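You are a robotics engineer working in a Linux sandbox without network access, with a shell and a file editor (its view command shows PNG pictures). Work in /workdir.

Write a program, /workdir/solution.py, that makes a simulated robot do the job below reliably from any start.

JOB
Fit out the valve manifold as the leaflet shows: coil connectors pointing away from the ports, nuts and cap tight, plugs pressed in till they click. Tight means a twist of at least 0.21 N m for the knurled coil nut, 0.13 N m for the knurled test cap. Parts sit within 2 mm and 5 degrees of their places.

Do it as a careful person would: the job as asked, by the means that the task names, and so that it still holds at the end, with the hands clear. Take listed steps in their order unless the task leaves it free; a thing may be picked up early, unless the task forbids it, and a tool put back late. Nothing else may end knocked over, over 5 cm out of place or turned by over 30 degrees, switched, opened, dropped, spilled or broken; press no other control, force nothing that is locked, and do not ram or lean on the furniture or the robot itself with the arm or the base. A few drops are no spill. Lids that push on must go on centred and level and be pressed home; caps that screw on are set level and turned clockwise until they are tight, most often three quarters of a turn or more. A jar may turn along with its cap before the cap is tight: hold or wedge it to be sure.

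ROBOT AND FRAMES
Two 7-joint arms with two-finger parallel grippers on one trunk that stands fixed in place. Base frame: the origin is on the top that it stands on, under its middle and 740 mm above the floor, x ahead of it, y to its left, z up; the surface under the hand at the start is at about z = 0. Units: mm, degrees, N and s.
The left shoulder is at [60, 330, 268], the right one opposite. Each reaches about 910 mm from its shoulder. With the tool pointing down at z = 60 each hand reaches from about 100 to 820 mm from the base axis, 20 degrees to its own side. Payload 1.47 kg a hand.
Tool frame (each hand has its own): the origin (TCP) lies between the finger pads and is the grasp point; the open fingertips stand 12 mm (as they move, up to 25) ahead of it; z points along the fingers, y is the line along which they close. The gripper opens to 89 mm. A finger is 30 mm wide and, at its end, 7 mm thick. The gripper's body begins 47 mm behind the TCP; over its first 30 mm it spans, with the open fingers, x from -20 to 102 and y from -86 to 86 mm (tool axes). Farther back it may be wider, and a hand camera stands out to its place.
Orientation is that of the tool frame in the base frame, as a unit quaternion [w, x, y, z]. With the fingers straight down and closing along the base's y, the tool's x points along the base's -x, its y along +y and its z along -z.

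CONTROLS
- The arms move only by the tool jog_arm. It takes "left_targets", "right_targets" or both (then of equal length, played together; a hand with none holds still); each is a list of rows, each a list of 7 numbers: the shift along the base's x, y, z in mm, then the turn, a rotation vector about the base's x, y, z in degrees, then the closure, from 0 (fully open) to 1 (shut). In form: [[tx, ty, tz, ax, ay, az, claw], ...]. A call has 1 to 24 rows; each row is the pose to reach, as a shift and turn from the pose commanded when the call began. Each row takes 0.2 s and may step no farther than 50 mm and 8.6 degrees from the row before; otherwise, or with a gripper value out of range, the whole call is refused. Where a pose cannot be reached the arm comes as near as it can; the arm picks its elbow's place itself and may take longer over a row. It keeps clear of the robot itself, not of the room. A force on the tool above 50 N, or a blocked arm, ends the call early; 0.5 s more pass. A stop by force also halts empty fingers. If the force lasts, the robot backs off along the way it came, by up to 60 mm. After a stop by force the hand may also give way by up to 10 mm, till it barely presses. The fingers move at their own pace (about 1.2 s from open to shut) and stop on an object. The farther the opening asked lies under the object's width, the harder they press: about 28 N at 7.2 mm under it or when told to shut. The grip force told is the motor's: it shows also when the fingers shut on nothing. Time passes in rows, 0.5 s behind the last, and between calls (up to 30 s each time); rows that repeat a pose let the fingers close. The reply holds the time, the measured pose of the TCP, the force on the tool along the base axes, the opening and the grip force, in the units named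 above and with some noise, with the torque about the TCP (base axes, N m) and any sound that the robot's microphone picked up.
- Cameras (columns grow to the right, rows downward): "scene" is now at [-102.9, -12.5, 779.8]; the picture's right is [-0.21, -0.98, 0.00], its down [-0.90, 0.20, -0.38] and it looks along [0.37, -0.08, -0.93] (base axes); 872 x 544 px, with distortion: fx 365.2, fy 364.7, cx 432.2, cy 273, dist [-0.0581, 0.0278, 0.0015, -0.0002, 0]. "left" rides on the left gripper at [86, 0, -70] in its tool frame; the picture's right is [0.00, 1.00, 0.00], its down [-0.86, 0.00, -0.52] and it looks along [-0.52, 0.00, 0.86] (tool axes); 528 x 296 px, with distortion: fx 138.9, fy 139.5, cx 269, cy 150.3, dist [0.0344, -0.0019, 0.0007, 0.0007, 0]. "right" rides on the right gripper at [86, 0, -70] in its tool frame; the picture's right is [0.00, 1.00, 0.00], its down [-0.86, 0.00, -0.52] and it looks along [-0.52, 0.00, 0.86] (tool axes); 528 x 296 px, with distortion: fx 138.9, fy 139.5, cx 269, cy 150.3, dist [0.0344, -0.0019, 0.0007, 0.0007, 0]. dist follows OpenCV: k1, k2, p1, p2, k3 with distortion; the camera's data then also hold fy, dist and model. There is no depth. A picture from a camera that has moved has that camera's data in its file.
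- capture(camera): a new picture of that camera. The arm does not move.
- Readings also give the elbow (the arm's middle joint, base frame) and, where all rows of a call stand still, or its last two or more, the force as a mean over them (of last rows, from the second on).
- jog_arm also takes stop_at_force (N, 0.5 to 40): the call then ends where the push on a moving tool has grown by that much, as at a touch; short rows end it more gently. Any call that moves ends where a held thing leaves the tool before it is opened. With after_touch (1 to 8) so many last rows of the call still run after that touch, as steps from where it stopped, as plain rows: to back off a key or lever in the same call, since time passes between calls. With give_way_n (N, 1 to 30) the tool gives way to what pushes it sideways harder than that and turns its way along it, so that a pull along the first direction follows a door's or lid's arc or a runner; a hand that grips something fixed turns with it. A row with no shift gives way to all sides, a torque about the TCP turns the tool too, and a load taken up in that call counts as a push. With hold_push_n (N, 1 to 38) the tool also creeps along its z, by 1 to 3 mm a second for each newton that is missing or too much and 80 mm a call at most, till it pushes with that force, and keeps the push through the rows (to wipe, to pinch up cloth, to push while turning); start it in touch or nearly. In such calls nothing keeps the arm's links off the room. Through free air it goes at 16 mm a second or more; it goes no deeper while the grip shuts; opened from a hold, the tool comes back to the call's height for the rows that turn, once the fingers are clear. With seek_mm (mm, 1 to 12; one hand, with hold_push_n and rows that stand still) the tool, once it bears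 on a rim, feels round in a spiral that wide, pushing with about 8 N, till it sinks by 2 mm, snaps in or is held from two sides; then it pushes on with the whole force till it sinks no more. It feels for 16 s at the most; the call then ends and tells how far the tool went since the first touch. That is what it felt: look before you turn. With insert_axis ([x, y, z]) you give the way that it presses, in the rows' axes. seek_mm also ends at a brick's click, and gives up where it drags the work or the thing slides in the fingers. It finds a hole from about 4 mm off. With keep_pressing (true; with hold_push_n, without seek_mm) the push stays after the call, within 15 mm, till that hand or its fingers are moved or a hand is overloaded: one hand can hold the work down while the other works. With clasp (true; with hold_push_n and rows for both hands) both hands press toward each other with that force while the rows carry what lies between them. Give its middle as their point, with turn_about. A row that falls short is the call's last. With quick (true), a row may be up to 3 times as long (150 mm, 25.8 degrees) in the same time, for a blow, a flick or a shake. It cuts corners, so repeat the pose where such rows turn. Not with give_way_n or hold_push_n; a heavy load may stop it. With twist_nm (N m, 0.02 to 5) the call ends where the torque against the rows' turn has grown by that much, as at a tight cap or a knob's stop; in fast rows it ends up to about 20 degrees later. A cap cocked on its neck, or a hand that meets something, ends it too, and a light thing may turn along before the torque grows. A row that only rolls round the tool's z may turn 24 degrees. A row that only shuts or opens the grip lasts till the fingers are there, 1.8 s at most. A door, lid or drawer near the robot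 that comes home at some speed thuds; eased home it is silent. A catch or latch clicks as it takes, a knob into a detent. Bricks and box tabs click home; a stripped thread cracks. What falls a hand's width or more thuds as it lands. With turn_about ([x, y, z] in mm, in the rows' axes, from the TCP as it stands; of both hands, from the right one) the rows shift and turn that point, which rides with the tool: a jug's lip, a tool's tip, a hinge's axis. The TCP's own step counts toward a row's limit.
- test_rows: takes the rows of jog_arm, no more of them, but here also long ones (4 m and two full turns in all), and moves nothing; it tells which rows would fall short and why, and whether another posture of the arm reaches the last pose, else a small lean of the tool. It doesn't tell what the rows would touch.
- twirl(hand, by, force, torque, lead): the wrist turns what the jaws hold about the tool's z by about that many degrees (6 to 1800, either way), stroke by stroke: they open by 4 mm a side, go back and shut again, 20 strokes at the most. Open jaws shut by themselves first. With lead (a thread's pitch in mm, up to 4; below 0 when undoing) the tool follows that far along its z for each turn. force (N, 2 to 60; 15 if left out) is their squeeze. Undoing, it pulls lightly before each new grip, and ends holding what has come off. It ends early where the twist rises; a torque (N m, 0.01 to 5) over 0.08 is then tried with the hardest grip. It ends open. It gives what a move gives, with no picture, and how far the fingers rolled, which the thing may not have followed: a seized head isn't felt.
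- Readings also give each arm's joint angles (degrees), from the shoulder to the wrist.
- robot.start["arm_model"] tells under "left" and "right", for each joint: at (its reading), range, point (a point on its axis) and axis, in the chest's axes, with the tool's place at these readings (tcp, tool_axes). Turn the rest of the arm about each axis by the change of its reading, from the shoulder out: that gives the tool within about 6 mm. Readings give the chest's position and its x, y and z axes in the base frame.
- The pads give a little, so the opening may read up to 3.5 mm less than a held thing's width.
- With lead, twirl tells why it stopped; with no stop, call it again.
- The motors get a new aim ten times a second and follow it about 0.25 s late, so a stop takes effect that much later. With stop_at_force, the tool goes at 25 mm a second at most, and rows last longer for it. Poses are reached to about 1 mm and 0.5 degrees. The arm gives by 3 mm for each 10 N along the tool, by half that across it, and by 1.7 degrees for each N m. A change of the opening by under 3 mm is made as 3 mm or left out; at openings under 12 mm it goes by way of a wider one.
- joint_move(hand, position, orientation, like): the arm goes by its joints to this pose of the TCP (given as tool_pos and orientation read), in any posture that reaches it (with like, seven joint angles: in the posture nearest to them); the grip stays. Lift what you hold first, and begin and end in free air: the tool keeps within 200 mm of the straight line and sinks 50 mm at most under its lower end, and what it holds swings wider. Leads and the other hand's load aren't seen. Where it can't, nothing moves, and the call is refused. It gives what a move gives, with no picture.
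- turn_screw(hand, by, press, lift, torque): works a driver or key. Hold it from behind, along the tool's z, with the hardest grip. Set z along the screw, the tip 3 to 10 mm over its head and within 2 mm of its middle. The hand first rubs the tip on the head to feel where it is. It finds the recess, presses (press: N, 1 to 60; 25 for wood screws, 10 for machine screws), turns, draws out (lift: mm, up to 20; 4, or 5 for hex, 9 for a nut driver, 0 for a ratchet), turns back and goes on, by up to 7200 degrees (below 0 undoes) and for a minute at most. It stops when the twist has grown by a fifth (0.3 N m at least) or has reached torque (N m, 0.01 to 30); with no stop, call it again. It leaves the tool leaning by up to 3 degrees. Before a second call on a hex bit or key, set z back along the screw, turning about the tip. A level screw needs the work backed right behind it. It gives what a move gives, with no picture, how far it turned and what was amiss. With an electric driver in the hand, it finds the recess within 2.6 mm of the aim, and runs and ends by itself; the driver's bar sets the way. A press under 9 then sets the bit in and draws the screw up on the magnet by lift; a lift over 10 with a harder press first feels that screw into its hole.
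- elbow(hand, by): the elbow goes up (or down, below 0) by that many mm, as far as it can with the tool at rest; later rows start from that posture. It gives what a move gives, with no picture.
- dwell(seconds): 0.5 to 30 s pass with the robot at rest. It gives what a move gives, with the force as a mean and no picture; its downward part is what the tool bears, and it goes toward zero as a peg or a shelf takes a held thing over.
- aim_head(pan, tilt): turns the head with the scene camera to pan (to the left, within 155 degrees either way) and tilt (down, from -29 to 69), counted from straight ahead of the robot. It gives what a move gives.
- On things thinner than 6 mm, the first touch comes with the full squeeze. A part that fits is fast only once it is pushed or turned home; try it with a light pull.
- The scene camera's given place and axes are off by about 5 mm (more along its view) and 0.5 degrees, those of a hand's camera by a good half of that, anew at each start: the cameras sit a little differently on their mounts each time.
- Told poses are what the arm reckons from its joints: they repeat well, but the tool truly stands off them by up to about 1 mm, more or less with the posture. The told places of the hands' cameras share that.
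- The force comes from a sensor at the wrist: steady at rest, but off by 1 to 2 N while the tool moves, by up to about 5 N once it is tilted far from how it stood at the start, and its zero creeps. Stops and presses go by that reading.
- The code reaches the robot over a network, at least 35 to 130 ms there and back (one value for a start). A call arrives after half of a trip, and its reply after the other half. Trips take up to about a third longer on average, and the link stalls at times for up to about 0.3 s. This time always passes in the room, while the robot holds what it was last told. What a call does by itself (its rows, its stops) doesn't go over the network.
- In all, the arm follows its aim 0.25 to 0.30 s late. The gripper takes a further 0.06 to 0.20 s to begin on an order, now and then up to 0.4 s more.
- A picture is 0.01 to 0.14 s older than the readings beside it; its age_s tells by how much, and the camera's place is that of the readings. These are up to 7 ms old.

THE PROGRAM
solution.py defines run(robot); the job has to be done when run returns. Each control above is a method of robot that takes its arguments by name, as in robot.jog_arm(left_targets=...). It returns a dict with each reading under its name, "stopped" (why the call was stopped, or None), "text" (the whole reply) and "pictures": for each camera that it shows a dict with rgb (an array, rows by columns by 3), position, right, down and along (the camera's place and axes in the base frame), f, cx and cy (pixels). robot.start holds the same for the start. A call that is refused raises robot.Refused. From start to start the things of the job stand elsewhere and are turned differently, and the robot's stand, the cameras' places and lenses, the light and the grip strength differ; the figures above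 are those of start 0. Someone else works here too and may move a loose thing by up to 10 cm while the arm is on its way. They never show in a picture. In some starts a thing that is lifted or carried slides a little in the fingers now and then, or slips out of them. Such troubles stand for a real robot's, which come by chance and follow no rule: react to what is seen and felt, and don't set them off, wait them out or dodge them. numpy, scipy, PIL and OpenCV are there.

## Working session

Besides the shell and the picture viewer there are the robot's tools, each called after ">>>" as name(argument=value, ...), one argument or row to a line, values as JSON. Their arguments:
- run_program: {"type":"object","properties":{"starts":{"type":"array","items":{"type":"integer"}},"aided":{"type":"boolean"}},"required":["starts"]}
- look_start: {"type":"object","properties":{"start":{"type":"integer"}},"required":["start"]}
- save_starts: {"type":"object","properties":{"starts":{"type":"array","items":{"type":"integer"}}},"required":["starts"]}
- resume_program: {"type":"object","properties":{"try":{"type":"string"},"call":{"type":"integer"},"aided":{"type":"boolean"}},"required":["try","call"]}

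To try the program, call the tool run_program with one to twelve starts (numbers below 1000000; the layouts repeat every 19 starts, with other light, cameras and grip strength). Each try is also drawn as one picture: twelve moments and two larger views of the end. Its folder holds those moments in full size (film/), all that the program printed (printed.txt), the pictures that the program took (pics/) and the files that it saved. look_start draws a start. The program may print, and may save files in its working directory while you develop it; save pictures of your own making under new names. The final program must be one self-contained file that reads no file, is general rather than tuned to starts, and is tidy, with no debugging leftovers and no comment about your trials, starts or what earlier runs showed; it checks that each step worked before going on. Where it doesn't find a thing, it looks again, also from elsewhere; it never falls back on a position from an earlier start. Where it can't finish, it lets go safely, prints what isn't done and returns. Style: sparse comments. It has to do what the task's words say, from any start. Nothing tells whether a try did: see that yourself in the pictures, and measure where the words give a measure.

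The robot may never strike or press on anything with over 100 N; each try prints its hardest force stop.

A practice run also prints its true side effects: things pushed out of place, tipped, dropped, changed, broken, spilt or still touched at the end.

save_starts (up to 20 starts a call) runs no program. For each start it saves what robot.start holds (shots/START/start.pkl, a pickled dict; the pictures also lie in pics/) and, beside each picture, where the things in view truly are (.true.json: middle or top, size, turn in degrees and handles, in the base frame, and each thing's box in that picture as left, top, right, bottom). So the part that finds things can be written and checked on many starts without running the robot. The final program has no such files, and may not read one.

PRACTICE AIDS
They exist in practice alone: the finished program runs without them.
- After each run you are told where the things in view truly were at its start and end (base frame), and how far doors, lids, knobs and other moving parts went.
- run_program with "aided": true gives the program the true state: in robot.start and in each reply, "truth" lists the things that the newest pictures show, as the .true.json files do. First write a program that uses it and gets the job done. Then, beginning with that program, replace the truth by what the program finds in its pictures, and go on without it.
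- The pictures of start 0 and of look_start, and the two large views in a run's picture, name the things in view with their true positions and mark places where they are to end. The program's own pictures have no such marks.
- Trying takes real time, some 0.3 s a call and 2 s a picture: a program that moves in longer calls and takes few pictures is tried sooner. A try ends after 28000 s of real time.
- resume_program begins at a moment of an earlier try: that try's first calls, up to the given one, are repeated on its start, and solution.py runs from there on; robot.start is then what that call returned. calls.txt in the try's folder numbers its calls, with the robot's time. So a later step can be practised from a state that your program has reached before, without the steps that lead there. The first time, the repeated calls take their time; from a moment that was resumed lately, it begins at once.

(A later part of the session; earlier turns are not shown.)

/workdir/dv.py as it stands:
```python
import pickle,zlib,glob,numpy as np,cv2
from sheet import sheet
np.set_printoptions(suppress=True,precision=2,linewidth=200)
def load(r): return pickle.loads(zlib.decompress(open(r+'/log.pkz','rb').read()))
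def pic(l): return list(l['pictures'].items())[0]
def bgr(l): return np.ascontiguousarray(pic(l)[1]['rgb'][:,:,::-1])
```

```bash
cd /workdir; ls; cat build.sh; for f in src/a_head.py src/c_arm.py src/dev.py; do echo "=== $f"; cat $f; done
```

```text
__pycache__
base0.py
build.sh
cal0.npy
dv.py
fitman.py
geo.py
lay.py
lib.py
mont.py
o.sh
pics
runs
sheet.py
shots
show.py
solution.py
src
start0
t1.py
t2.py
t3.py
t4.py
t5.py
t6.py
t7.py
tv.py
v
x1.py
x2.py
#!/bin/bash
# usage: build.sh final | dev [extra.py]
cd /workdir
if [ "$1" = final ]; then cat src/[a-e]_*.py > solution.py; else cat src/[a-e]_*.py $2 src/dev.py $3 > solution.py; fi
cat src/[a-e]_*.py > lib.py
python -m py_compile solution.py && wc -l solution.py
=== src/a_head.py
"""Fits out the valve manifold: coils, coil nuts, test cap and port plugs, in the leaflet's order.

Lengths are in mm, angles in degrees, forces in N. A hand pose is (x, y, z, swing, tilt): swing is
the tool's yaw counted from the line out of the arm's own base, tilt its lean about the closing axis.
"""
from dataclasses import dataclass, field

import cv2
import numpy as np
from scipy.ndimage import map_coordinates
from scipy.optimize import least_squares
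from scipy.spatial.transform import Rotation

DOWN = np.diag([-1.0, 1.0, -1.0])
TRAVEL_Z = 175.0
LANE = (320.0, 400.0)
SWING = (40.0, 320.0)


class Failure(Exception):
    pass


def wrap(angle, period=360.0):
    return (angle + period / 2) % period - period / 2


def heading(angle):
    angle = np.radians(angle)
    return np.stack([np.cos(angle), np.sin(angle)], -1)


def bearing(vector):
    return np.degrees(np.arctan2(vector[..., 1], vector[..., 0]))


def norm(vectors):
    return np.linalg.norm(vectors, axis=-1)


def spin(yaw):
    c, s = heading(yaw)
    return np.array([[c, -s, 0.0], [s, c, 0.0], [0.0, 0.0, 1.0]])


def tool_axes(yaw, tilt):
    angles = np.stack(np.broadcast_arrays(yaw, tilt), -1)
    return Rotation.from_euler('ZY', angles, degrees=True).as_matrix() @ DOWN


def fingertip(width):
    """How far the fingertips stand ahead of the TCP at this opening."""
    return np.sqrt(55.0 ** 2 - (width / 2 - 8.9) ** 2) - 30.0

=== src/c_arm.py

class Arm:
    def __init__(self, robot, side):
        self.robot, self.side = robot, side
        self.sign = 1 if side == 'left' else -1
        self.state = robot.start
        self.model = robot.start['arm_model'][side]
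        self.shoulder = np.add(robot.start['chest position'], self.model['point'][0])
        self.base = self.shoulder[:2]
        self.opening = self.width
        self.camera_error = np.zeros(6)

    def read(self, name):
        return np.array(self.state[f'{self.side}_{name}'], float)

    @property
    def position(self):
        return self.read('tool_pos')

    @property
    def axes(self):
        return Rotation.from_quat(np.roll(self.read('orientation'), -1)).as_matrix()

    @property
    def width(self):
        return float(self.read('width'))

    @property
    def force(self):
        mean = self.state.get(f'{self.side}_mean force')
        return self.read('ft_force') if mean is None else np.array(mean, float)

    @property
    def pose(self):
        yaw, tilt, _ = Rotation.from_matrix(self.axes @ DOWN).as_euler('ZYX', degrees=True)
        rough = 180 + self.sign * self.read('joint angles')[6]
        swing = rough + wrap(yaw - bearing(self.position[:2] - self.base) - rough)
        return np.r_[self.position, swing, tilt]

    @property
    def claw(self):
        return float(np.clip(1 - (self.opening - 1) / 87.8, 0, 1))

    def yaw(self, poses):
        return poses[..., 3] + bearing(poses[..., :2] - self.base)

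    def swing(self, xy, yaw):
        return (yaw - bearing(np.asarray(xy) - self.base)) % 360

    def call(self, name, **arguments):
        self.state = getattr(self.robot, name)(**arguments)
        return self.state['stopped']

    def jog(self, rows, **options):
        return self.call('jog_arm', **{f'{self.side}_targets': np.asarray(rows, float).tolist()}, **options)

    def shift(self, offset, step=45.0, **options):
        """Moves by an offset from the commanded pose and settles."""
        count = int(np.clip(np.ceil(norm(offset) / step), 1, 22))
        shares = np.minimum(np.arange(1, count + 3) / count, 1)
        return self.jog([[*(share * np.asarray(offset)), 0, 0, 0, self.claw] for share in shares], **options)

    def grip(self, opening):
        self.opening = opening
        self.jog([[0, 0, 0, 0, 0, 0, self.claw]])

    def sample(self, waypoints, step=44.0):
        """Poses along the waypoints, no more than one row apart."""
        poses, last = [], self.pose
        for pose in np.asarray(waypoints, float):
            fine = last + np.linspace(0, 1, 21)[:, None] * (pose - last)
            turn = 20 * np.abs(np.diff(np.unwrap(self.yaw(fine), period=360))).max()
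            count = int(max(norm(pose[:3] - last[:3]) / step, np.hypot(turn, pose[4] - last[4]) / 7.6)) + 1
            poses += [last + (pose - last) * (i + 1) / count for i in range(count)]
            last = pose
        return np.array(poses)

    def rows(self, poses, position, axes):
        turns = Rotation.from_matrix(tool_axes(self.yaw(poses), poses[:, 4]) @ axes.T).as_rotvec(degrees=True)
        for i in range(1, len(turns)):
            other = turns[i] * (1 - 360 / max(norm(turns[i]), 1e-6))
            if norm(other - turns[i - 1]) < norm(turns[i] - turns[i - 1]):
                turns[i] = other
        return np.c_[poses[:, :3] - position, turns, np.full(len(poses), self.claw)]

    def follow(self, waypoints, step=44.0, **options):
        """Runs through the waypoints; True if the hand got to the last one."""
        poses = self.sample(waypoints, step)
        poses = np.vstack([poses, poses[-1]])
        position, axes = self.position, self.axes
        for part in np.array_split(poses, np.ceil(len(poses) / 22)):
            if self.jog(self.rows(part, position, axes), **options):
                return False
            position, axes = part[-1, :3], tool_axes(self.yaw(part[-1]), part[-1, 4])
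        error = self.pose - poses[-1]
        return norm(error[:3]) < 3 and norm(error[3:]) < 3

    def can_follow(self, waypoints):
        poses = self.sample(waypoints)
        keep = np.unique(np.linspace(0, len(poses) - 1, 24).round().astype(int))
        rows = self.rows(poses, self.position, self.axes)[keep]
        try:
            return 'fall short' not in self.robot.test_rows(**{f'{self.side}_targets': rows.tolist()})['text']
        except self.robot.Refused:
            return False

    def route(self, goal):
        """Waypoints up, along the lane between the bases and the leaflet, and down to the goal."""
        start, goal = self.pose, np.asarray(goal, float)
        height = max(TRAVEL_Z, min(start[2], goal[2]))
        over_start, over_goal = start.copy(), goal.copy()
        over_start[2], over_goal[2] = max(start[2], height), max(goal[2], height)
        if norm(goal[:2] - start[:2]) < 130 and norm(goal[3:] - start[3:]) < 25:
            middle = []
        else:
            middle = [np.r_[np.clip(pose[0], *LANE), pose[1:]] for pose in (over_start, over_goal)]
        return [over_start, *middle, over_goal, goal]

    def travel(self, goal):
        return self.follow(self.route(goal))

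    def straighten(self):
        """Brings the elbow back above the line from the base to the hand."""
        joints = self.read('joint angles')
        if abs(joints[2]) > 25 or abs(joints[4]) > 25:
            pose = self.pose
            like = [-self.sign * bearing(pose[:2] - self.base), -10, 0, 120, 0, 70, self.sign * (pose[3] - 180)]
            try:
                self.call('joint_move', hand=self.side, position=self.position.tolist(),
                          orientation=self.read('orientation').tolist(), like=[float(q) for q in like])
            except self.robot.Refused:
                pass

    def park(self):
        self.travel([LANE[0], self.base[1] + 310 * self.sign, 250, 180, 0])
        self.straighten()

=== src/dev.py

# ---------------------------------------------------------------- development harness
import builtins, pickle, time, traceback, zlib
np.set_printoptions(suppress=True, precision=1, linewidth=220)
_out = open('out.txt', 'w')
def log(*a): builtins.print(*a, file=_out, flush=True)
class Spy:
    def __init__(s, robot):
        s._r = robot; s.start = robot.start; s.Refused = robot.Refused; s.last = dict(robot.start); s.pics = []; s.n = 0; s.t0 = time.time()
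    def __getattr__(s, name):
        def f(**k):
            t = time.time(); s.n += 1
            try: r = getattr(s._r, name)(**k)
            except s.Refused as e:
                log('#%d' % s.n, name, 'REFUSED', e); raise
            if name == 'capture':
                s.pics.append({**{a: b for a, b in s.last.items() if a not in ('pictures', 'arm_model', 'text', 'truth')}, **r, 'n': s.n})
                log('#%d' % s.n, 'capture', k['camera'], 'pic', len(s.pics) - 1)
            elif name == 'test_rows':
                log('#%d' % s.n, 'test', list(k)[0][0], r['text'].replace(' hand would fall short', '').replace('the arm would ', '').replace(' mm and 0.0 degrees', '')[:260])
            else:
                s.last = r
                h = k.get('hand') or ('left' if 'left_targets' in k else 'right')
                q = r[h + '_orientation']; R = Rotation.from_quat(np.roll(q, -1)).as_matrix()
                e = Rotation.from_matrix(R @ DOWN).as_euler('ZYX', degrees=True)
                log('#%d' % s.n, name[:3], h[0], 't%.0f' % r['clock'], r[h + '_tool_pos'], 'yaw %.1f tilt %.1f' % tuple(e[:2]), 'F', r.get(h + '_mean force') or r[h + '_ft_force'], 'Mz', r[h + '_moment'][2], 'w', r[h + '_width'],
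                    'q', np.round(r[h + '_joint angles']).astype(int).tolist(), {a: b for a, b in k.items() if 'targets' not in a and a not in ('hand', 'position', 'orientation', 'like')} or '', r.get('heard') or '', (r['stopped'] or '')[:100], r.get('fingers rolled', ''))
            return r
        return f
    def dump(s):
        open('log.pkz', 'wb').write(zlib.compress(pickle.dumps(s.pics), 1)); log('real time %.0f' % (time.time() - s.t0))
_run = run
def run(robot):
    spy = Spy(robot)
    try: _run(spy)
    except Exception:
        log(traceback.format_exc()); builtins.print(traceback.format_exc()[-300:])
    spy.dump()
```

```bash
cd /workdir; cat src/b_vision.py
```

```text
@dataclass(frozen=True)
class Solid:
    """An upright prism with a rounded-rectangle section: centre, half sides, corner radius, heights."""
    x: float
    y: float
    a: float
    b: float
    radius: float
    low: float
    high: float

    def vertices(self):
        around = heading(np.arange(7.5, 360, 15))
        ring = np.sign(around) * [self.a, self.b] + 1.006 * self.radius * around + [self.x, self.y]
        return np.vstack([np.c_[ring, np.full(len(ring), z)] for z in (self.low, self.high)])

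    def distance(self, points):
        out = np.abs(points[..., :2] - [self.x, self.y]) - [self.a, self.b]
        side = norm(np.maximum(out, 0)) + np.minimum(out.max(-1), 0) - self.radius
        return np.maximum(side, np.maximum(points[..., 2] - self.high, self.low - points[..., 2]))


def cylinder(radius, low, high, x=0.0, y=0.0):
    return Solid(x, y, 0, 0, radius, low, high)


STEMS = [(26.0, y) for y in (62.0, 0.0, -62.0)]
PORTS = [(-32.0, y) for y in (74.0, 39.0, -39.0, -74.0)]
TEST_POINT = (-32.0, 0.0)
DECK = 34.5
SHAPES = {
    'coil': [Solid(0, 0, 9, 9, 10, 0, 44), Solid(22.5, 0, 4, 13, 0.5, 10, 37)],
    'nut': [cylinder(14, 0, 16)],
    'cap': [cylinder(11, 0, 19)],
    'plug': [cylinder(8, 0, 9), cylinder(11.5, 9, 11), cylinder(7.5, 11, 23)],
    'manifold': [Solid(0, 0, 70, 115, 0, 0, 3), Solid(0, 0, 53, 93, 2, 3, DECK), cylinder(7, DECK, 63, *TEST_POINT),
                 *(cylinder(6.5, DECK, 97, *stem) for stem in STEMS)],
}
PINS = Solid(32, 0, 6, 9, 0, 17, 32)
KINDS = {'grey': ('nut', 'coil'), 'green': ('coil',), 'yellow': ('plug', 'cap'), 'red': ('plug',), 'blue': ('plug',)}


@dataclass(eq=False)
class Thing:
    kind: str
    origin: np.ndarray
    axes: np.ndarray = field(default_factory=lambda: np.eye(3))
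    colour: str = 'grey'
    score: float = 0.0
    grain: float = 9.0

    @property
    def height(self):
        return SHAPES[self.kind][-1 if self.kind == 'plug' else 0].high

    @property
    def centre(self):
        return self.to_world([0, 0, self.height / 2])

    @property
    def yaw(self):
        return bearing(self.axes[:, 0])

    @property
    def upright(self):
        return self.axes[2, 2] > 0.98

    def to_world(self, points):
        return self.origin + np.asarray(points) @ self.axes.T

    def to_own(self, points):
        return (points - self.origin) @ self.axes

    def moved(self, twist):
        """A copy shifted by twist[:3] and turned about its middle by the rotation vector twist[3:]."""
        turn, centre = Rotation.from_rotvec(twist[3:], degrees=True).as_matrix(), self.centre
        return Thing(self.kind, centre + twist[:3] + turn @ (self.origin - centre), turn @ self.axes, self.colour)

    def hulls(self):
        return [self.to_world(solid.vertices()) for solid in SHAPES[self.kind]]

    def distance(self, points):
        own = self.to_own(points)
        return np.min([solid.distance(own) for solid in SHAPES[self.kind] + [PINS] * (self.kind == 'coil')], 0)


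class View:
    """A picture with its camera; pixels behind known obstacles are marked as blocked."""

    def __init__(self, picture, error=np.zeros(6), screens=()):
        self.picture = picture
        self.origin, self.axes = self.camera(error)
        rgb = picture['rgb'].astype(np.float32) + 1
        self.rgb = rgb / np.median(rgb[:len(rgb) * 2 // 3].reshape(-1, 3), 0).astype(np.float32)
        self.shade = self.rgb.min(2)
        self.blocked = np.zeros(rgb.shape[:2], np.uint8)
        for vertices in screens:
            ahead = vertices[(vertices - self.origin) @ self.axes[:, 2] > 5]
            if len(ahead) > 2:
                cv2.fillConvexPoly(self.blocked, cv2.convexHull(self.project(ahead).round().astype(np.int32)), 1)
        self.blocked = cv2.dilate(self.blocked, np.ones((3, 3), np.uint8))

    def camera(self, error):
        axes = np.c_[self.picture['right'], self.picture['down'], self.picture['along']]
        return self.picture['position'] + axes @ error[:3], axes @ Rotation.from_rotvec(error[3:], degrees=True).as_matrix()

    def project(self, points, error=None):
        origin, axes = (self.origin, self.axes) if error is None else self.camera(error)
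        local = (points - origin) @ axes
        depth = np.maximum(local[..., 2], 1.0)
        x, y = local[..., 0] / depth, local[..., 1] / depth
        k1, k2, p1, p2, k3 = self.picture['dist']
        r = np.minimum(x * x + y * y, 6.0)
        gain = 1 + r * (k1 + r * (k2 + r * k3))
        u = x * gain + np.clip(2 * p1 * x * y + p2 * (r + 2 * x * x), -0.1, 0.1)
        v = y * gain + np.clip(p1 * (r + 2 * y * y) + 2 * p2 * x * y, -0.1, 0.1)
        pixels = np.stack([self.picture['f'] * u + self.picture['cx'], self.picture['fy'] * v + self.picture['cy']], -1)
        return np.clip(pixels, -5000, 5000)

    def grain(self, point):
        """Millimetres to the pixel at this point."""
        return max((point - self.origin) @ self.axes[:, 2], 0.6 * norm(point - self.origin)) / self.picture['f']

    def open_at(self, pixels):
        u, v = np.moveaxis(pixels.round().astype(int), -1, 0)
        rows, columns = self.blocked.shape
        inside = (u > 1) & (v > 1) & (u < columns - 2) & (v < rows - 2)
        return inside & (self.blocked[np.clip(v, 0, rows - 1), np.clip(u, 0, columns - 1)] == 0)

    def warp(self, points):
        pixels = self.project(points).astype(np.float32)
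        return cv2.remap(self.rgb, pixels, None, cv2.INTER_LINEAR, borderMode=cv2.BORDER_REPLICATE), self.open_at(pixels)

    def edges(self, pixels, normals, signs, reach):
        """The strongest step along each normal: brighter outside for sign 1, darker for -1, either for 0."""
        steps = np.arange(-reach - 0.6, reach + 0.61, 0.2)
        line = pixels[:, None] + steps[:, None] * normals[:, None]
        profile = map_coordinates(self.shade, [line[..., 1], line[..., 0]], order=3, mode='nearest')
        rise = (profile[:, 6:] - profile[:, :-6]) / np.maximum(profile.max(1, keepdims=True), 0.3)
        rise = np.where(signs[:, None] == 0, np.abs(rise), rise * signs[:, None])
        best = rise.argmax(1)
        good = (rise.max(1) > 0.08) & (best > 0) & (best < rise.shape[1] - 1) & self.open_at(pixels)
        return pixels + steps[3:-3][best, None] * normals, good


def circle(x, y, z, radius, count):
    around = np.c_[heading(np.arange(count) * 360 / count), np.zeros(count)]
    return np.array([x, y, z]) + radius * around, around


def mark_normals(view, points, outward):
    """Picture normals of level edges, given by their points and outward directions."""
    pixels = view.project(points)
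    along = view.project(points + 0.1 * np.cross([0, 0, 1.0], outward)) - pixels
    normals = along[:, ::-1] * [1, -1] / np.maximum(norm(along), 1e-9)[:, None]
    return normals * np.sign(((view.project(points + 0.1 * outward) - pixels) * normals).sum(1))[:, None]


def outline(view, thing):
    """Points of the thing on its visible edges, with their picture normals and signs."""
    rims = []
    for vertices in thing.hulls():
        pixels = view.project(vertices).astype(np.float32)
        order = cv2.convexHull(pixels, returnPoints=False)[:, 0]
        rims.append((vertices[order], pixels[order]))
    points, normals = [], []
    for vertices, pixels in rims:
        sides = np.roll(pixels, -1, 0) - pixels
        run = np.r_[0, np.cumsum(np.maximum(norm(sides), 1e-6))]
        marks = (np.arange(48) + 0.5) * run[-1] / 48
        index = np.searchsorted(run, marks) - 1
        share = ((marks - run[index]) / np.diff(run)[index])[:, None]
        spots = pixels[index] + share * sides[index]
        free = [all(cv2.pointPolygonTest(other, tuple(spot), True) < -0.4 for _, other in rims if other is not pixels)
                for spot in spots.tolist()]
        points.append((vertices[index] * (1 - share) + np.roll(vertices, -1, 0)[index] * share)[free])
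        normals.append((sides[index][:, ::-1] * [1, -1] / np.diff(run)[index, None])[free])
    signs = [np.ones(sum(map(len, points)))]
    if thing.kind == 'coil' and thing.axes[2, 2] > 0.9:
        for radius, sign in ((11.7, -1), (7.2, 1)):
            ring, outward = circle(0, 0, 44, radius, 16)
            points.append(thing.to_world(ring))
            normals.append(mark_normals(view, points[-1], outward @ thing.axes.T))
            signs.append(np.full(16, sign))
    return np.vstack(points), np.vstack(normals), np.concatenate(signs)


def table_moves(thing):
    round_part = thing.kind != 'coil' and abs(thing.axes[2, 2]) > 0.9
    return np.eye(6)[[0, 1] if round_part else [0, 1, 5]]


def fit(views, thing, reaches=(7.0, 4.0, 2.0, 1.5), moves=None):
    """Moves the thing until its outline lies on the edges in the pictures."""
    moves = table_moves(thing) if moves is None else moves
    for reach in reaches:
        matches = []
        for view in views:
            points, normals, signs = outline(view, thing)
            found, good = view.edges(view.project(points), normals, signs, max(reach / view.grain(thing.centre), 1.3))
            matches.append((view, thing.to_own(points[good]), found[good], normals[good]))

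        def misfit(amounts):
            trial = thing.moved(amounts @ moves)
            gaps = [((view.project(trial.to_world(own)) - found) * normals).sum(1) for view, own, found, normals in matches]
            return np.concatenate([*gaps, 0.02 * amounts])

        thing = thing.moved(least_squares(misfit, np.zeros(len(moves)), loss='cauchy', f_scale=max(reach / 4, 0.4),
                                          max_nfev=8).x @ moves)
    return thing


def colour_name(tint):
    red, green, blue = tint / max(tint)
    leads = {'red': red - green - 0.3, 'yellow': min(red, green) - blue - 0.2,
             'blue': blue - max(red, green) - 0.16, 'green': green - max(red, blue) - 0.08}
    return next((name for name, lead in leads.items() if lead > 0), 'grey')


def faces(view, thing):
    """The thing's faces in painting order, each with a label: 1 side, 2 end, 3 metal, 4 bore, 5 pins."""
    eye, layers = thing.to_own(view.origin), []
    for solid in sorted(SHAPES[thing.kind], key=lambda solid: -solid.distance(eye)):
        vertices = solid.vertices()
        layers.append((vertices, 1))
        if not solid.low < eye[2] < solid.high:
            layers.append((np.split(vertices, 2)[int(eye[2] > solid.high)], 2))
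    if thing.kind == 'coil':
        if not 0 < eye[2] < 44:
            z = 44.0 * (eye[2] > 0)
            layers += [(circle(0, 0, z, 11.7, 20)[0], 3), (circle(0, 0, z, 7.2, 16)[0], 4)]
        layers.insert(len(layers) * int(eye[0] > 27), (Solid(32, 0, 5, 4, 0, 20, 31).vertices(), 5))
    return [(thing.to_world(points), label) for points, label in layers]


def appraise(view, thing):
    """How much of the picture around the thing a flat-shaded drawing of it explains, and the thing's tint."""
    centre = thing.centre
    ray = (centre - view.origin) / norm(centre - view.origin)
    across = np.cross(ray, view.axes[:, 1])
    frame = np.array([across, np.cross(ray, across)]) / norm(across)
    step = 1.25 if thing.kind == 'coil' else 0.6
    offsets = np.stack(np.meshgrid(*[np.arange(-40, 41)] * 2), -1)
    rgb, seen = view.warp(centre + step * offsets @ frame)

    def paint(layers):
        canvas = np.zeros((243, 243), np.uint8)
        for vertices, label in layers:
            rays = vertices - view.origin
            flat = (rays * (norm(centre - view.origin) / (rays @ ray))[:, None]) @ frame.T * 3 / step + 121
            cv2.fillConvexPoly(canvas, cv2.convexHull((16 * flat).round().astype(np.int32)), label, shift=4)
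        return canvas

    def soft(mask, blur):
        return cv2.GaussianBlur(cv2.resize(mask.astype(np.float32), (81, 81), interpolation=cv2.INTER_AREA), (0, 0), blur)

    labels, blur = paint(faces(view, thing)), 0.65 * view.grain(centre) / step
    regions = [soft(labels == label, blur) for label in range(1, 6)]
    table = 1 - sum(regions)
    footprint = paint([(vertices * [1, 1, 0] + [0, 0, thing.origin[2] * thing.upright], 1) for vertices in thing.hulls()])
    body = table < 0.5
    window = seen & (norm(offsets) < 40) & (cv2.distanceTransform((~body).astype(np.uint8), cv2.DIST_L2, 3) < 13)
    if (body & window).sum() < 0.6 * body.sum() or (~body & window).sum() < 250:
        return 0.0, np.ones(3)
    basis = np.stack([table, *regions, table * soft(footprint, 6), table * offsets[..., 0] / 40,
                      table * offsets[..., 1] / 40], -1)[window]
    colours = np.linalg.solve(basis.T @ basis + 0.01 * np.eye(9), basis.T @ rgb[window])
    error = np.abs(rgb[window] - basis @ colours).sum() / np.abs(rgb[window] - np.median(rgb[window & ~body], 0)).sum()
    areas = basis[:, 1:3].sum(0)
    tint = areas @ colours[1:3] / areas.sum() / np.maximum(colours[0], 0.05)
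    return (1 - error) * (tint.min() < 0.85), np.maximum(tint, 0.01)


def rate(views, thing):
    marks = [appraise(view, thing) for view in views]
    thing.score = float(np.mean([score for score, _ in marks]))
    thing.colour = colour_name(marks[-1][1])
    thing.grain = min(view.grain(thing.centre) for view in views)
    return thing


def resting(kind, axes, view, spot):
    """A thing of this kind lying on the table, its middle seen where the spot is."""
    thing = Thing(kind, np.zeros(3), axes)
    lift = thing.centre[2] - np.vstack(thing.hulls())[:, 2].min()
    ray = spot - view.origin
    return thing.moved(np.r_[view.origin + ray * (lift - view.origin[2]) / ray[2] - thing.centre, 0, 0, 0])


def under_ring(view, coil):
    """The coil moved so that its bright top ring lies on the best such ring nearby."""
    offsets = np.stack(np.meshgrid(*[np.arange(-44.0, 45)] * 2), -1)
    shade = view.warp(coil.to_world([0, 0, 44]) + offsets @ np.eye(2, 3))[0].min(2)
    radius = norm(offsets[24:-24, 24:-24])
    ring, bore, body = (cv2.filter2D(shade, -1, (mask / mask.sum()).astype(np.float32))
                        for mask in (abs(radius - 9.5) < 2, radius < 5, abs(radius - 16) < 2))
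    contrast = (2 * ring - bore - body - np.maximum(bore, body)) - 9 * (norm(offsets) > 26)
    return coil.moved(np.r_[offsets.reshape(-1, 2)[contrast.argmax()], 0, 0, 0, 0])


def identify(view, spot, kinds):
    guesses = []
    for kind in kinds:
        first = rate([view], resting(kind, np.eye(3), view, spot))
        if first.score < 0.25 or kind not in KINDS[first.colour]:
            continue
        starts = [first]
        if kind == 'coil':
            first = under_ring(view, first)
            starts = [rate([view], first.moved(np.r_[0, 0, 0, 0, 0, yaw])) for yaw in range(0, 360, 18)]
            starts = sorted(starts, key=lambda thing: -thing.score)[:4]
        guesses += [rate([view], fit([view], thing, (5.0, 3.0, 1.5))) for thing in starts]
    return max(guesses, key=lambda thing: thing.score, default=None)


def table_grid(z, step):
    return np.stack([*np.meshgrid(np.arange(-110, 570, step), np.arange(-800, 800, step), indexing='ij')], -1) \
        @ np.eye(2, 3) + [0, 0, z]


def blobs(view):
    """Spots that are darker than the table around them, each with the kinds that its size allows."""
    grid = table_grid(10, 2.5)
    rgb, seen = view.warp(grid)
    seen &= norm(grid[..., :2] - view.origin[:2]) < 1.5 * view.origin[2]
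    coarse = np.clip(rgb[::3, ::3] * 120, 1, 255).astype(np.uint8)
    coarse[~seen[::3, ::3]] = np.median(coarse[seen[::3, ::3]], 0) if seen.sum() > 99 else 120
    table = cv2.resize(cv2.medianBlur(coarse, 25), rgb.shape[1::-1]) / 120
    dark = (np.clip((0.9 - (rgb / table).min(2)) / 0.18, 0, 1) * seen).astype(np.float32)
    spots = []
    for sigma, window, kinds in ((3.2, 9, ('nut', 'cap', 'plug')), (7.5, 19, ('coil',))):
        if 'coil' in kinds:
            dark = cv2.morphologyEx(dark, cv2.MORPH_CLOSE, np.ones((5, 5), np.uint8))
        depth = cv2.GaussianBlur(dark, (0, 0), sigma) - cv2.GaussianBlur(dark, (0, 0), 2.5 * sigma)
        peaks = (depth > 0.27) & (depth == cv2.dilate(depth, np.ones((window, window), np.uint8)))
        spots += [(spot, kinds) for spot in grid[peaks]]
    return spots


def find_parts(view):
    found = [identify(view, spot, kinds) for spot, kinds in blobs(view)]
    parts = []
    for thing in sorted((thing for thing in found if thing and thing.score > 0.5), key=lambda thing: -thing.score):
        if all(other.distance(thing.centre) > 4 and thing.distance(other.centre) > 4 for other in parts):
            parts.append(thing)
    return parts


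def find_manifold(view):
    """Rough pose of the manifold from its dark ports and the dark mat under it, with a score."""
    step, maps = 2.5, []
    for z in (3, DECK):
        rgb, seen = view.warp(table_grid(z, step))
        maps.append((np.clip((0.6 - rgb.max(2)) / 0.25, 0, 1) * seen).astype(np.float32))
    offsets = step * np.stack(np.meshgrid(*[np.arange(-62, 63)] * 2, indexing='ij'), -1)
    best = (-1.0, None)
    for yaw in range(0, 360, 4):
        own = offsets @ spin(yaw)[:2, :2]
        mat, deck = (np.abs(own) - [70, 115]).max(-1), (np.abs(own) - [55, 95]).max(-1)
        port = np.min([norm(own - port) for port in PORTS], 0)
        masks = (((mat < -2) & (deck > 2), (mat > 3) & (mat < 16)), (port < 7, (port > 11) & (deck < -3)))
        score = sum(cv2.filter2D(dark, -1, (on / on.sum() - off / off.sum()).astype(np.float32))
                    for dark, (on, off) in zip(maps, masks))
        if score.max() > best[0]:
            where = np.unravel_index(score.argmax(), score.shape)
            best = (score.max(), Thing('manifold', table_grid(0, step)[where], spin(yaw)))
    best[1].score = float(best[0])
    return best[1]


def manifold_marks():
    """Level edges of the manifold: points, outward directions and signs."""
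    marks = [(*circle(*port, DECK, 9, 20), 1) for port in PORTS]
    marks += [(*circle(*stem, 97, 5, 12), 0) for stem in STEMS] + [(*circle(*TEST_POINT, 62.7, 5, 12), 0)]
    for half, z, sign in (((54.5, 94.5), DECK, -1), ((70, 115), 3, 1)):
        for outward in np.array([(1, 0), (-1, 0), (0, 1), (0, -1)]):
            along = np.linspace(-0.85, 0.85, 16)[:, None] * np.abs(outward[::-1])
            marks.append((np.c_[(outward + along) * half, np.full(16, z)], np.tile([*outward, 0], (16, 1)), sign))
    return (np.vstack([m[0] for m in marks]), np.vstack([m[1] for m in marks]),
            np.concatenate([np.full(len(m[0]), m[2]) for m in marks]))


def fit_manifold(views, manifold, calibrate):
    """Fits the manifold's pose, and if asked the camera's mounting error, to the pictures."""
    points, outward, signs = manifold_marks()
    values = np.r_[np.zeros(7), manifold.origin[:2], manifold.yaw]
    stiffness = np.r_[0.3, 0.3, 0.2, 2, 2, 2, 3] * (1 if calibrate else 1000)

    def placed(values):
        return Thing('manifold', np.r_[values[7:9], 0], spin(values[9]))

    for reach in (7, 6, 5, 4, 3, 2, 1.5, 1.5) if calibrate else (3, 2, 1.5):
        thing, matches = placed(values), []
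        world = thing.to_world(points)
        for view in views:
            rays = thing.to_own(view.origin) - points
            at_deck = points + rays * ((DECK - points[:, 2]) / rays[:, 2])[:, None]
            hidden = (points[:, 2] < 10) & ((np.abs(at_deck[:, :2]) - [55, 95]).max(1) < 3)
            normals = mark_normals(view, world, outward @ thing.axes.T)
            found, good = view.edges(view.project(world, values[:6]), normals, signs, reach)
            matches.append((view, good & ~hidden, found, normals))

        def misfit(values):
            world = placed(values).to_world(points)
            gaps = [(((view.project(world, values[:6]) - found) * normals).sum(1) + values[6] * signs)[good]
                    for view, good, found, normals in matches]
            return np.concatenate([*gaps, np.repeat(values[:7] * stiffness / 4, 16)])

        result = least_squares(misfit, values, loss='cauchy', f_scale=reach / 5, max_nfev=12)
        values = result.x
    manifold = placed(values)
    manifold.score = float((np.abs(result.fun[:-112]) < 0.5).sum() / len(views))
    return manifold, values[:6]


def hand_solids(width):
    """Corner points of the hand's convex pieces in the tool frame."""
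    def block(*levels):
        return np.array([(x, y, z) for xs, ys, z in levels for x in xs for y in ys], float)

    half, tip, knuckle = width / 2, fingertip(width), 60 + 0.3 * width
    pieces = [block(((-20, 37), (-51, 51), -47), ((-20, 37), (-51, 51), -75)),
              block(((-60, 45), (-51, 51), -75), ((-60, 45), (-51, 51), -150)),
              block(((72, 110), (-20, 20), -62), ((40, 110), (-20, 20), -100))]
    for side in (-1, 1):
        def span(inner, outer):
            return side * inner, side * outer
        pieces += [block(((-15, 15), span(half, half + 7), tip), ((-15, 15), span(half, half + 8), tip - 40)),
                   block(((-10, 10), span(half, half + 13), tip - 9), ((-13, 13), span(half, half + 17), tip - 45)),
                   block(((-16, 16), span(half, half + 19), tip - 42), ((-18, 18), span(half, knuckle), -45),
                         ((-18, 18), span(half, knuckle), -65))]
    return pieces
```

```bash
cd /workdir; echo ======; cat tv.py; echo ======; cat t7.py; echo =====; cat x1.py; echo ====; cat lay.py; python lay.py
```

```text
======
from dv import *
import lib,json,sys,time
from lib import *
from scipy.spatial.transform import Rotation as Rot
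NAME={'solenoid coil':'coil','knurled coil nut':'nut','knurled test cap':'cap','port plug':'plug'}
def truth_things(T):
    out=[]
    for t in T:
        if t['name'] in NAME:
            k=NAME[t['name']]; o=np.array([*t['centre'][:2],t['foot_top_z'][0]]); ax=spin(t['yaw']+90)
            if k=='coil': o=o-9.5*ax[:,0]
            out.append(Thing(k,o,ax))
    return out
def robot_screens():
    return [cylinder(78,0,12,60,y).vertices() for y in(330,-330)]+[cylinder(52,z,z+100,60,y).vertices() for y in(330,-330) for z in (0,100,200)]+[cylinder(52,0,50).vertices(),Solid(5,0,30,22,0,0,330).vertices()]
def mkview(l,cam,man=None,err=np.zeros(6)):
    sc=robot_screens()+(man.hulls() if man else [])
    if cam!='scene':
        R=Rot.from_quat(np.roll(l[cam+'_orientation'],-1)).as_matrix(); p=np.array(l[cam+'_tool_pos'])
        hs=hand_solids(l[cam+'_width']); sc+=[p+h@R.T for h in hs[:1]+hs[3:]]
    return View(l['pictures'][cam],err,sc)
def draw(v,things,k=2,box=None):
    im=np.ascontiguousarray(v.picture['rgb'][:,:,::-1]).copy(); im[v.blocked>0]=im[v.blocked>0]*np.array([1,.8,.8])
    im=cv2.resize(im,None,fx=k,fy=k,interpolation=cv2.INTER_CUBIC)
    for t in things:
        for u in v.project(outline(v,t)[0]): cv2.circle(im,tuple(np.round(u*k+(k-1)/2).astype(int).tolist()),0,(0,0,255),-1)
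        u=v.project(t.centre)*k; cv2.putText(im,'%s%s%.2f'%(t.colour[:4],t.kind[:2],t.score),(int(u[0])+12,int(u[1])),0,.4,(255,0,0))
    return im
def compare(F,T,tag,v):
    s=[]
    for t in T:
        f=min(F,key=lambda f:norm(f.origin-t.origin),default=None)
        if f is None or norm(f.origin-t.origin)>22: s.append('MISS %s(%d,%d)%s'%(t.kind,*t.origin[:2],'' if v.open_at(v.project(t.centre)) else 'hid'))
        else: s.append('%s%s%s:%.2f'%('' if f.kind==t.kind else 'WRONG',f.colour[:4],f.kind[:2],f.score)+('/%d'%wrap(f.yaw-t.yaw) if t.kind=='coil' else ''))
    for f in F:
        if all(norm(f.origin-t.origin)>22 for t in T): s.append('FALSE %s %s(%d,%d):%.2f'%(f.colour,f.kind,*f.origin[:2],f.score))
    print(tag,' '.join(s))
if __name__=='__main__':
    for s in range(19):
        st=pickle.load(open(f'shots/{s}/start.pkl','rb')); T=json.load(open(f'shots/{s}/pics/000_scene.true.json'))['things']
        t=time.time(); v=mkview(st,'scene'); m=find_manifold(v); t1=time.time()
        m2,_=fit_manifold([v],m,False); t2=time.time()
        v=mkview(st,'scene',m2); F=find_parts(v)
        tm=[t for t in T if t['name']=='valve manifold'][0]['centre']
        compare(F,truth_things(T),'%d man %.2f %s %.0f fit %s %.1f n%d t%.1f %.1f %.1f\n  '%(s,m.score,m.origin[:2]-tm[:2],m.yaw,m2.origin[:2]-tm[:2],m2.yaw,m2.score,t1-t,t2-t1,time.time()-t2),v)
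        if s==0: cv2.imwrite('v/a.png',draw(v,F))
======
from tv import *
import sys
for r in sys.argv[1:]:
    L=load(r); tm=[t for l in L for t in l['truth'] if t['name']=='valve manifold'][0]
    man=Thing('manifold',np.r_[tm['centre'][:2],0]); TT={}
    for l in L:
        for t in truth_things(l['truth']): TT[tuple(t.origin.round())]=t
    TT=list(TT.values())
    for cam in ('left','right'):
        V=[mkview(l,cam) for l in L if cam in l['pictures'] and l[cam+'_tool_pos'][2]<200]
        t=time.time(); m,e=fit_manifold(V,man.moved(np.r_[6,-7,0,0,0,1]),True); print(r,cam,'man',m.origin-man.origin,round(m.yaw,2),m.score,'err',e,'%.1fs'%(time.time()-t))
        for i,l in enumerate(L):
            if cam in l['pictures']:
                v=mkview(l,cam,m,e); F=[f for f in find_parts(v) if f.score>.5 and f.origin[0]<535]; s=[]
                for f in F:
                    t=min(TT,key=lambda t:norm(f.origin-t.origin)); d=norm(f.origin-t.origin)
                    s.append(('FALSE %s(%d,%d):%.2f'%(f.kind,*f.origin[:2],f.score)) if d>22 else '%s%s:%.2f/%.0f'%('' if f.kind==t.kind else 'WRONG',f.kind[:2],f.score,d)+('/y%d'%wrap(f.yaw-t.yaw) if f.kind=='coil' else ''))
                print('  ',i,' '.join(s))
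=====
def run(robot):
    L,R=Arm(robot,'left'),Arm(robot,'right')
    for a in (L,R):
        a.park()
    robot.capture(camera='scene')
    m=[t for t in robot.start['truth'] if t['name']=='valve manifold'][0]['centre']
    for a in (L,R):
        s=a.sign
        for p in ([150,690*s,280,180,0],[330,480*s,280,180,0],[330,150*s,280,180+60*s,0]):
            a.travel(p); robot.capture(camera=a.side)
        for z,sw in ((175,60),(175,140),(175,220),(175,300),(135,250),(135,180),(135,110)):
            a.follow([[320,m[1],z,sw,0]]) if (z,sw)!=(175,60) else a.travel([320,m[1],z,sw,0])
            robot.capture(camera=a.side)
        a.park()
    robot.aim_head(pan=0,tilt=66)
    robot.capture(camera='scene')
====
import json,pickle,numpy as np
for s in range(19):
    T={}
    for c in ('scene','left','right'):
        for t in json.load(open(f'shots/{s}/pics/000_{c}.true.json'))['things']:
            T[(t['name'],tuple(t['centre']))]=t
    st=pickle.load(open(f'shots/{s}/start.pkl','rb'))
    print(s,st['head pan, tilt'],' '.join('%s(%d,%d)'%({'solenoid coil':'C','knurled coil nut':'N','knurled test cap':'K','port plug':'P','valve manifold':'M','leaflet':'L'}.get(n,n[:3]),c[0],c[1]) for (n,c) in sorted(T)))
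0 [-12.4, 67.8] box(620,480) ins(600,-600) N(229,130) N(319,-258) N(420,-47) K(160,66) L(582,-68) P(158,-118) P(168,-222) P(189,-341) P(370,-229) C(99,155) C(291,238) C(294,136) M(265,-50)
1 [-6.6, 64.1] N(175,-317) N(263,-339) N(387,-300) K(359,86) L(596,-68) P(134,-202) P(151,46) P(178,-271) P(337,132) C(162,196) C(296,233) C(438,-120) M(265,-50)
2 [3.7, 64.9] box(620,480) N(130,-159) N(355,-300) N(386,-108) K(424,36) L(588,-49) P(104,-11) P(321,-445) P(363,89) P(369,-1) C(199,344) C(288,144) C(442,-48) M(265,-50)
3 [5.6, 65.0] N(231,-250) N(369,-172) N(431,-235) K(315,286) L(577,-9) P(113,39) P(161,-302) P(263,-102) P(312,-314) C(101,122) C(274,373) C(409,152) M(265,50)
4 [22.1, 67.1] N(142,73) N(266,-54) N(376,-160) K(286,414) L(564,194) P(74,102) P(77,-36) P(86,-115) P(404,49) C(117,201) C(216,433) C(402,183) M(265,150)
5 [-1.4, 65.7] N(140,-67) N(261,-247) N(427,-14) K(262,212) L(593,-30) P(113,-15) P(158,-263) P(231,-184) P(384,-126) C(124,148) C(371,242) C(393,338) M(265,50)
6 [41.3, 65.8] N(5,125) N(95,232) N(190,9) K(337,446) L(544,323) P(81,-50) P(262,-38) P(340,388) P(344,84) C(9,488) C(136,654) C(251,617) M(215,300)
7 [-11.4, 63.8] N(324,-538) N(387,-161) N(426,-260) K(331,209) L(577,-182) P(59,-159) P(160,-142) P(295,-309) P(386,-353) C(90,-94) C(365,125) C(441,79) M(265,-150)
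8 [-4.0, 60.9] N(309,-474) N(323,-269) N(429,-149) K(434,-13) L(583,-133) P(372,-74) P(403,-214) P(423,-80) P(476,-418) C(225,-311) C(249,299) C(376,76) M(265,-100)
9 [8.3, 65.2] N(89,-143) N(274,-173) N(442,60) K(164,193) L(599,158) P(108,-14) P(141,-205) P(305,-228) P(355,-312) C(117,70) C(319,322) C(424,304) M(265,50)
10 [-5.8, 64.3] N(52,-192) N(225,-369) N(385,-364) K(192,274) L(587,-58) P(264,-216) P(316,-419) P(350,-277) P(401,-73) C(26,99) C(405,197) C(429,340) M(265,-50)
11 [14.3, 67.9] box(620,580) N(88,-232) N(286,-162) N(389,-256) K(397,217) L(589,106) P(42,-135) P(91,-75) P(232,-220) P(429,-180) C(102,151) C(213,453) C(300,254) M(265,50)
12 [1.7, 66.2] N(154,141) N(346,-288) N(438,-88) K(362,386) L(584,50) P(43,-175) P(115,16) P(434,42) P(440,-139) C(291,-126) C(382,310) C(385,162) M(265,50)
13 [27.3, 64.7] ins(600,-300) N(161,-24) N(279,59) N(382,-26) K(413,290) L(581,226) P(37,98) P(228,4) P(409,115) P(416,37) C(120,140) C(407,353) M(265,250)
14 [2.5, 63.1] N(83,-154) N(129,-267) N(380,-14) K(331,218) L(588,91) P(172,-158) P(218,-108) P(241,-200) P(365,-82) C(102,-13) C(217,223) C(397,162) M(265,50)
15 [7.6, 65.9] N(84,-32) N(107,-149) N(194,-239) K(324,303) L(600,151) P(118,25) P(203,-108) P(306,-18) P(409,76) C(251,314) C(338,531) C(414,175) M(265,150)
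16 [19.6, 61.4] box(620,680) N(144,-116) N(394,9) N(401,56) K(397,426) L(553,45) P(144,178) P(292,-111) P(371,298) P(380,129) C(182,496) C(241,382) C(510,328) M(265,150)
17 [-9.8, 66.4] ins(600,-600) N(125,-1) N(202,-223) N(383,-223) K(371,-29) L(567,-58) P(260,-326) P(330,-364) P(393,-92) P(417,-160) C(100,205) C(302,128) C(367,217) M(265,-50)
18 [23.3, 67.4] ins(600,-400) N(162,153) N(362,302) N(394,-92) K(401,136) L(578,129) P(130,-143) P(142,-55) P(185,-61) P(290,-51) C(91,108) C(262,318) C(350,-14) M(265,150)
```

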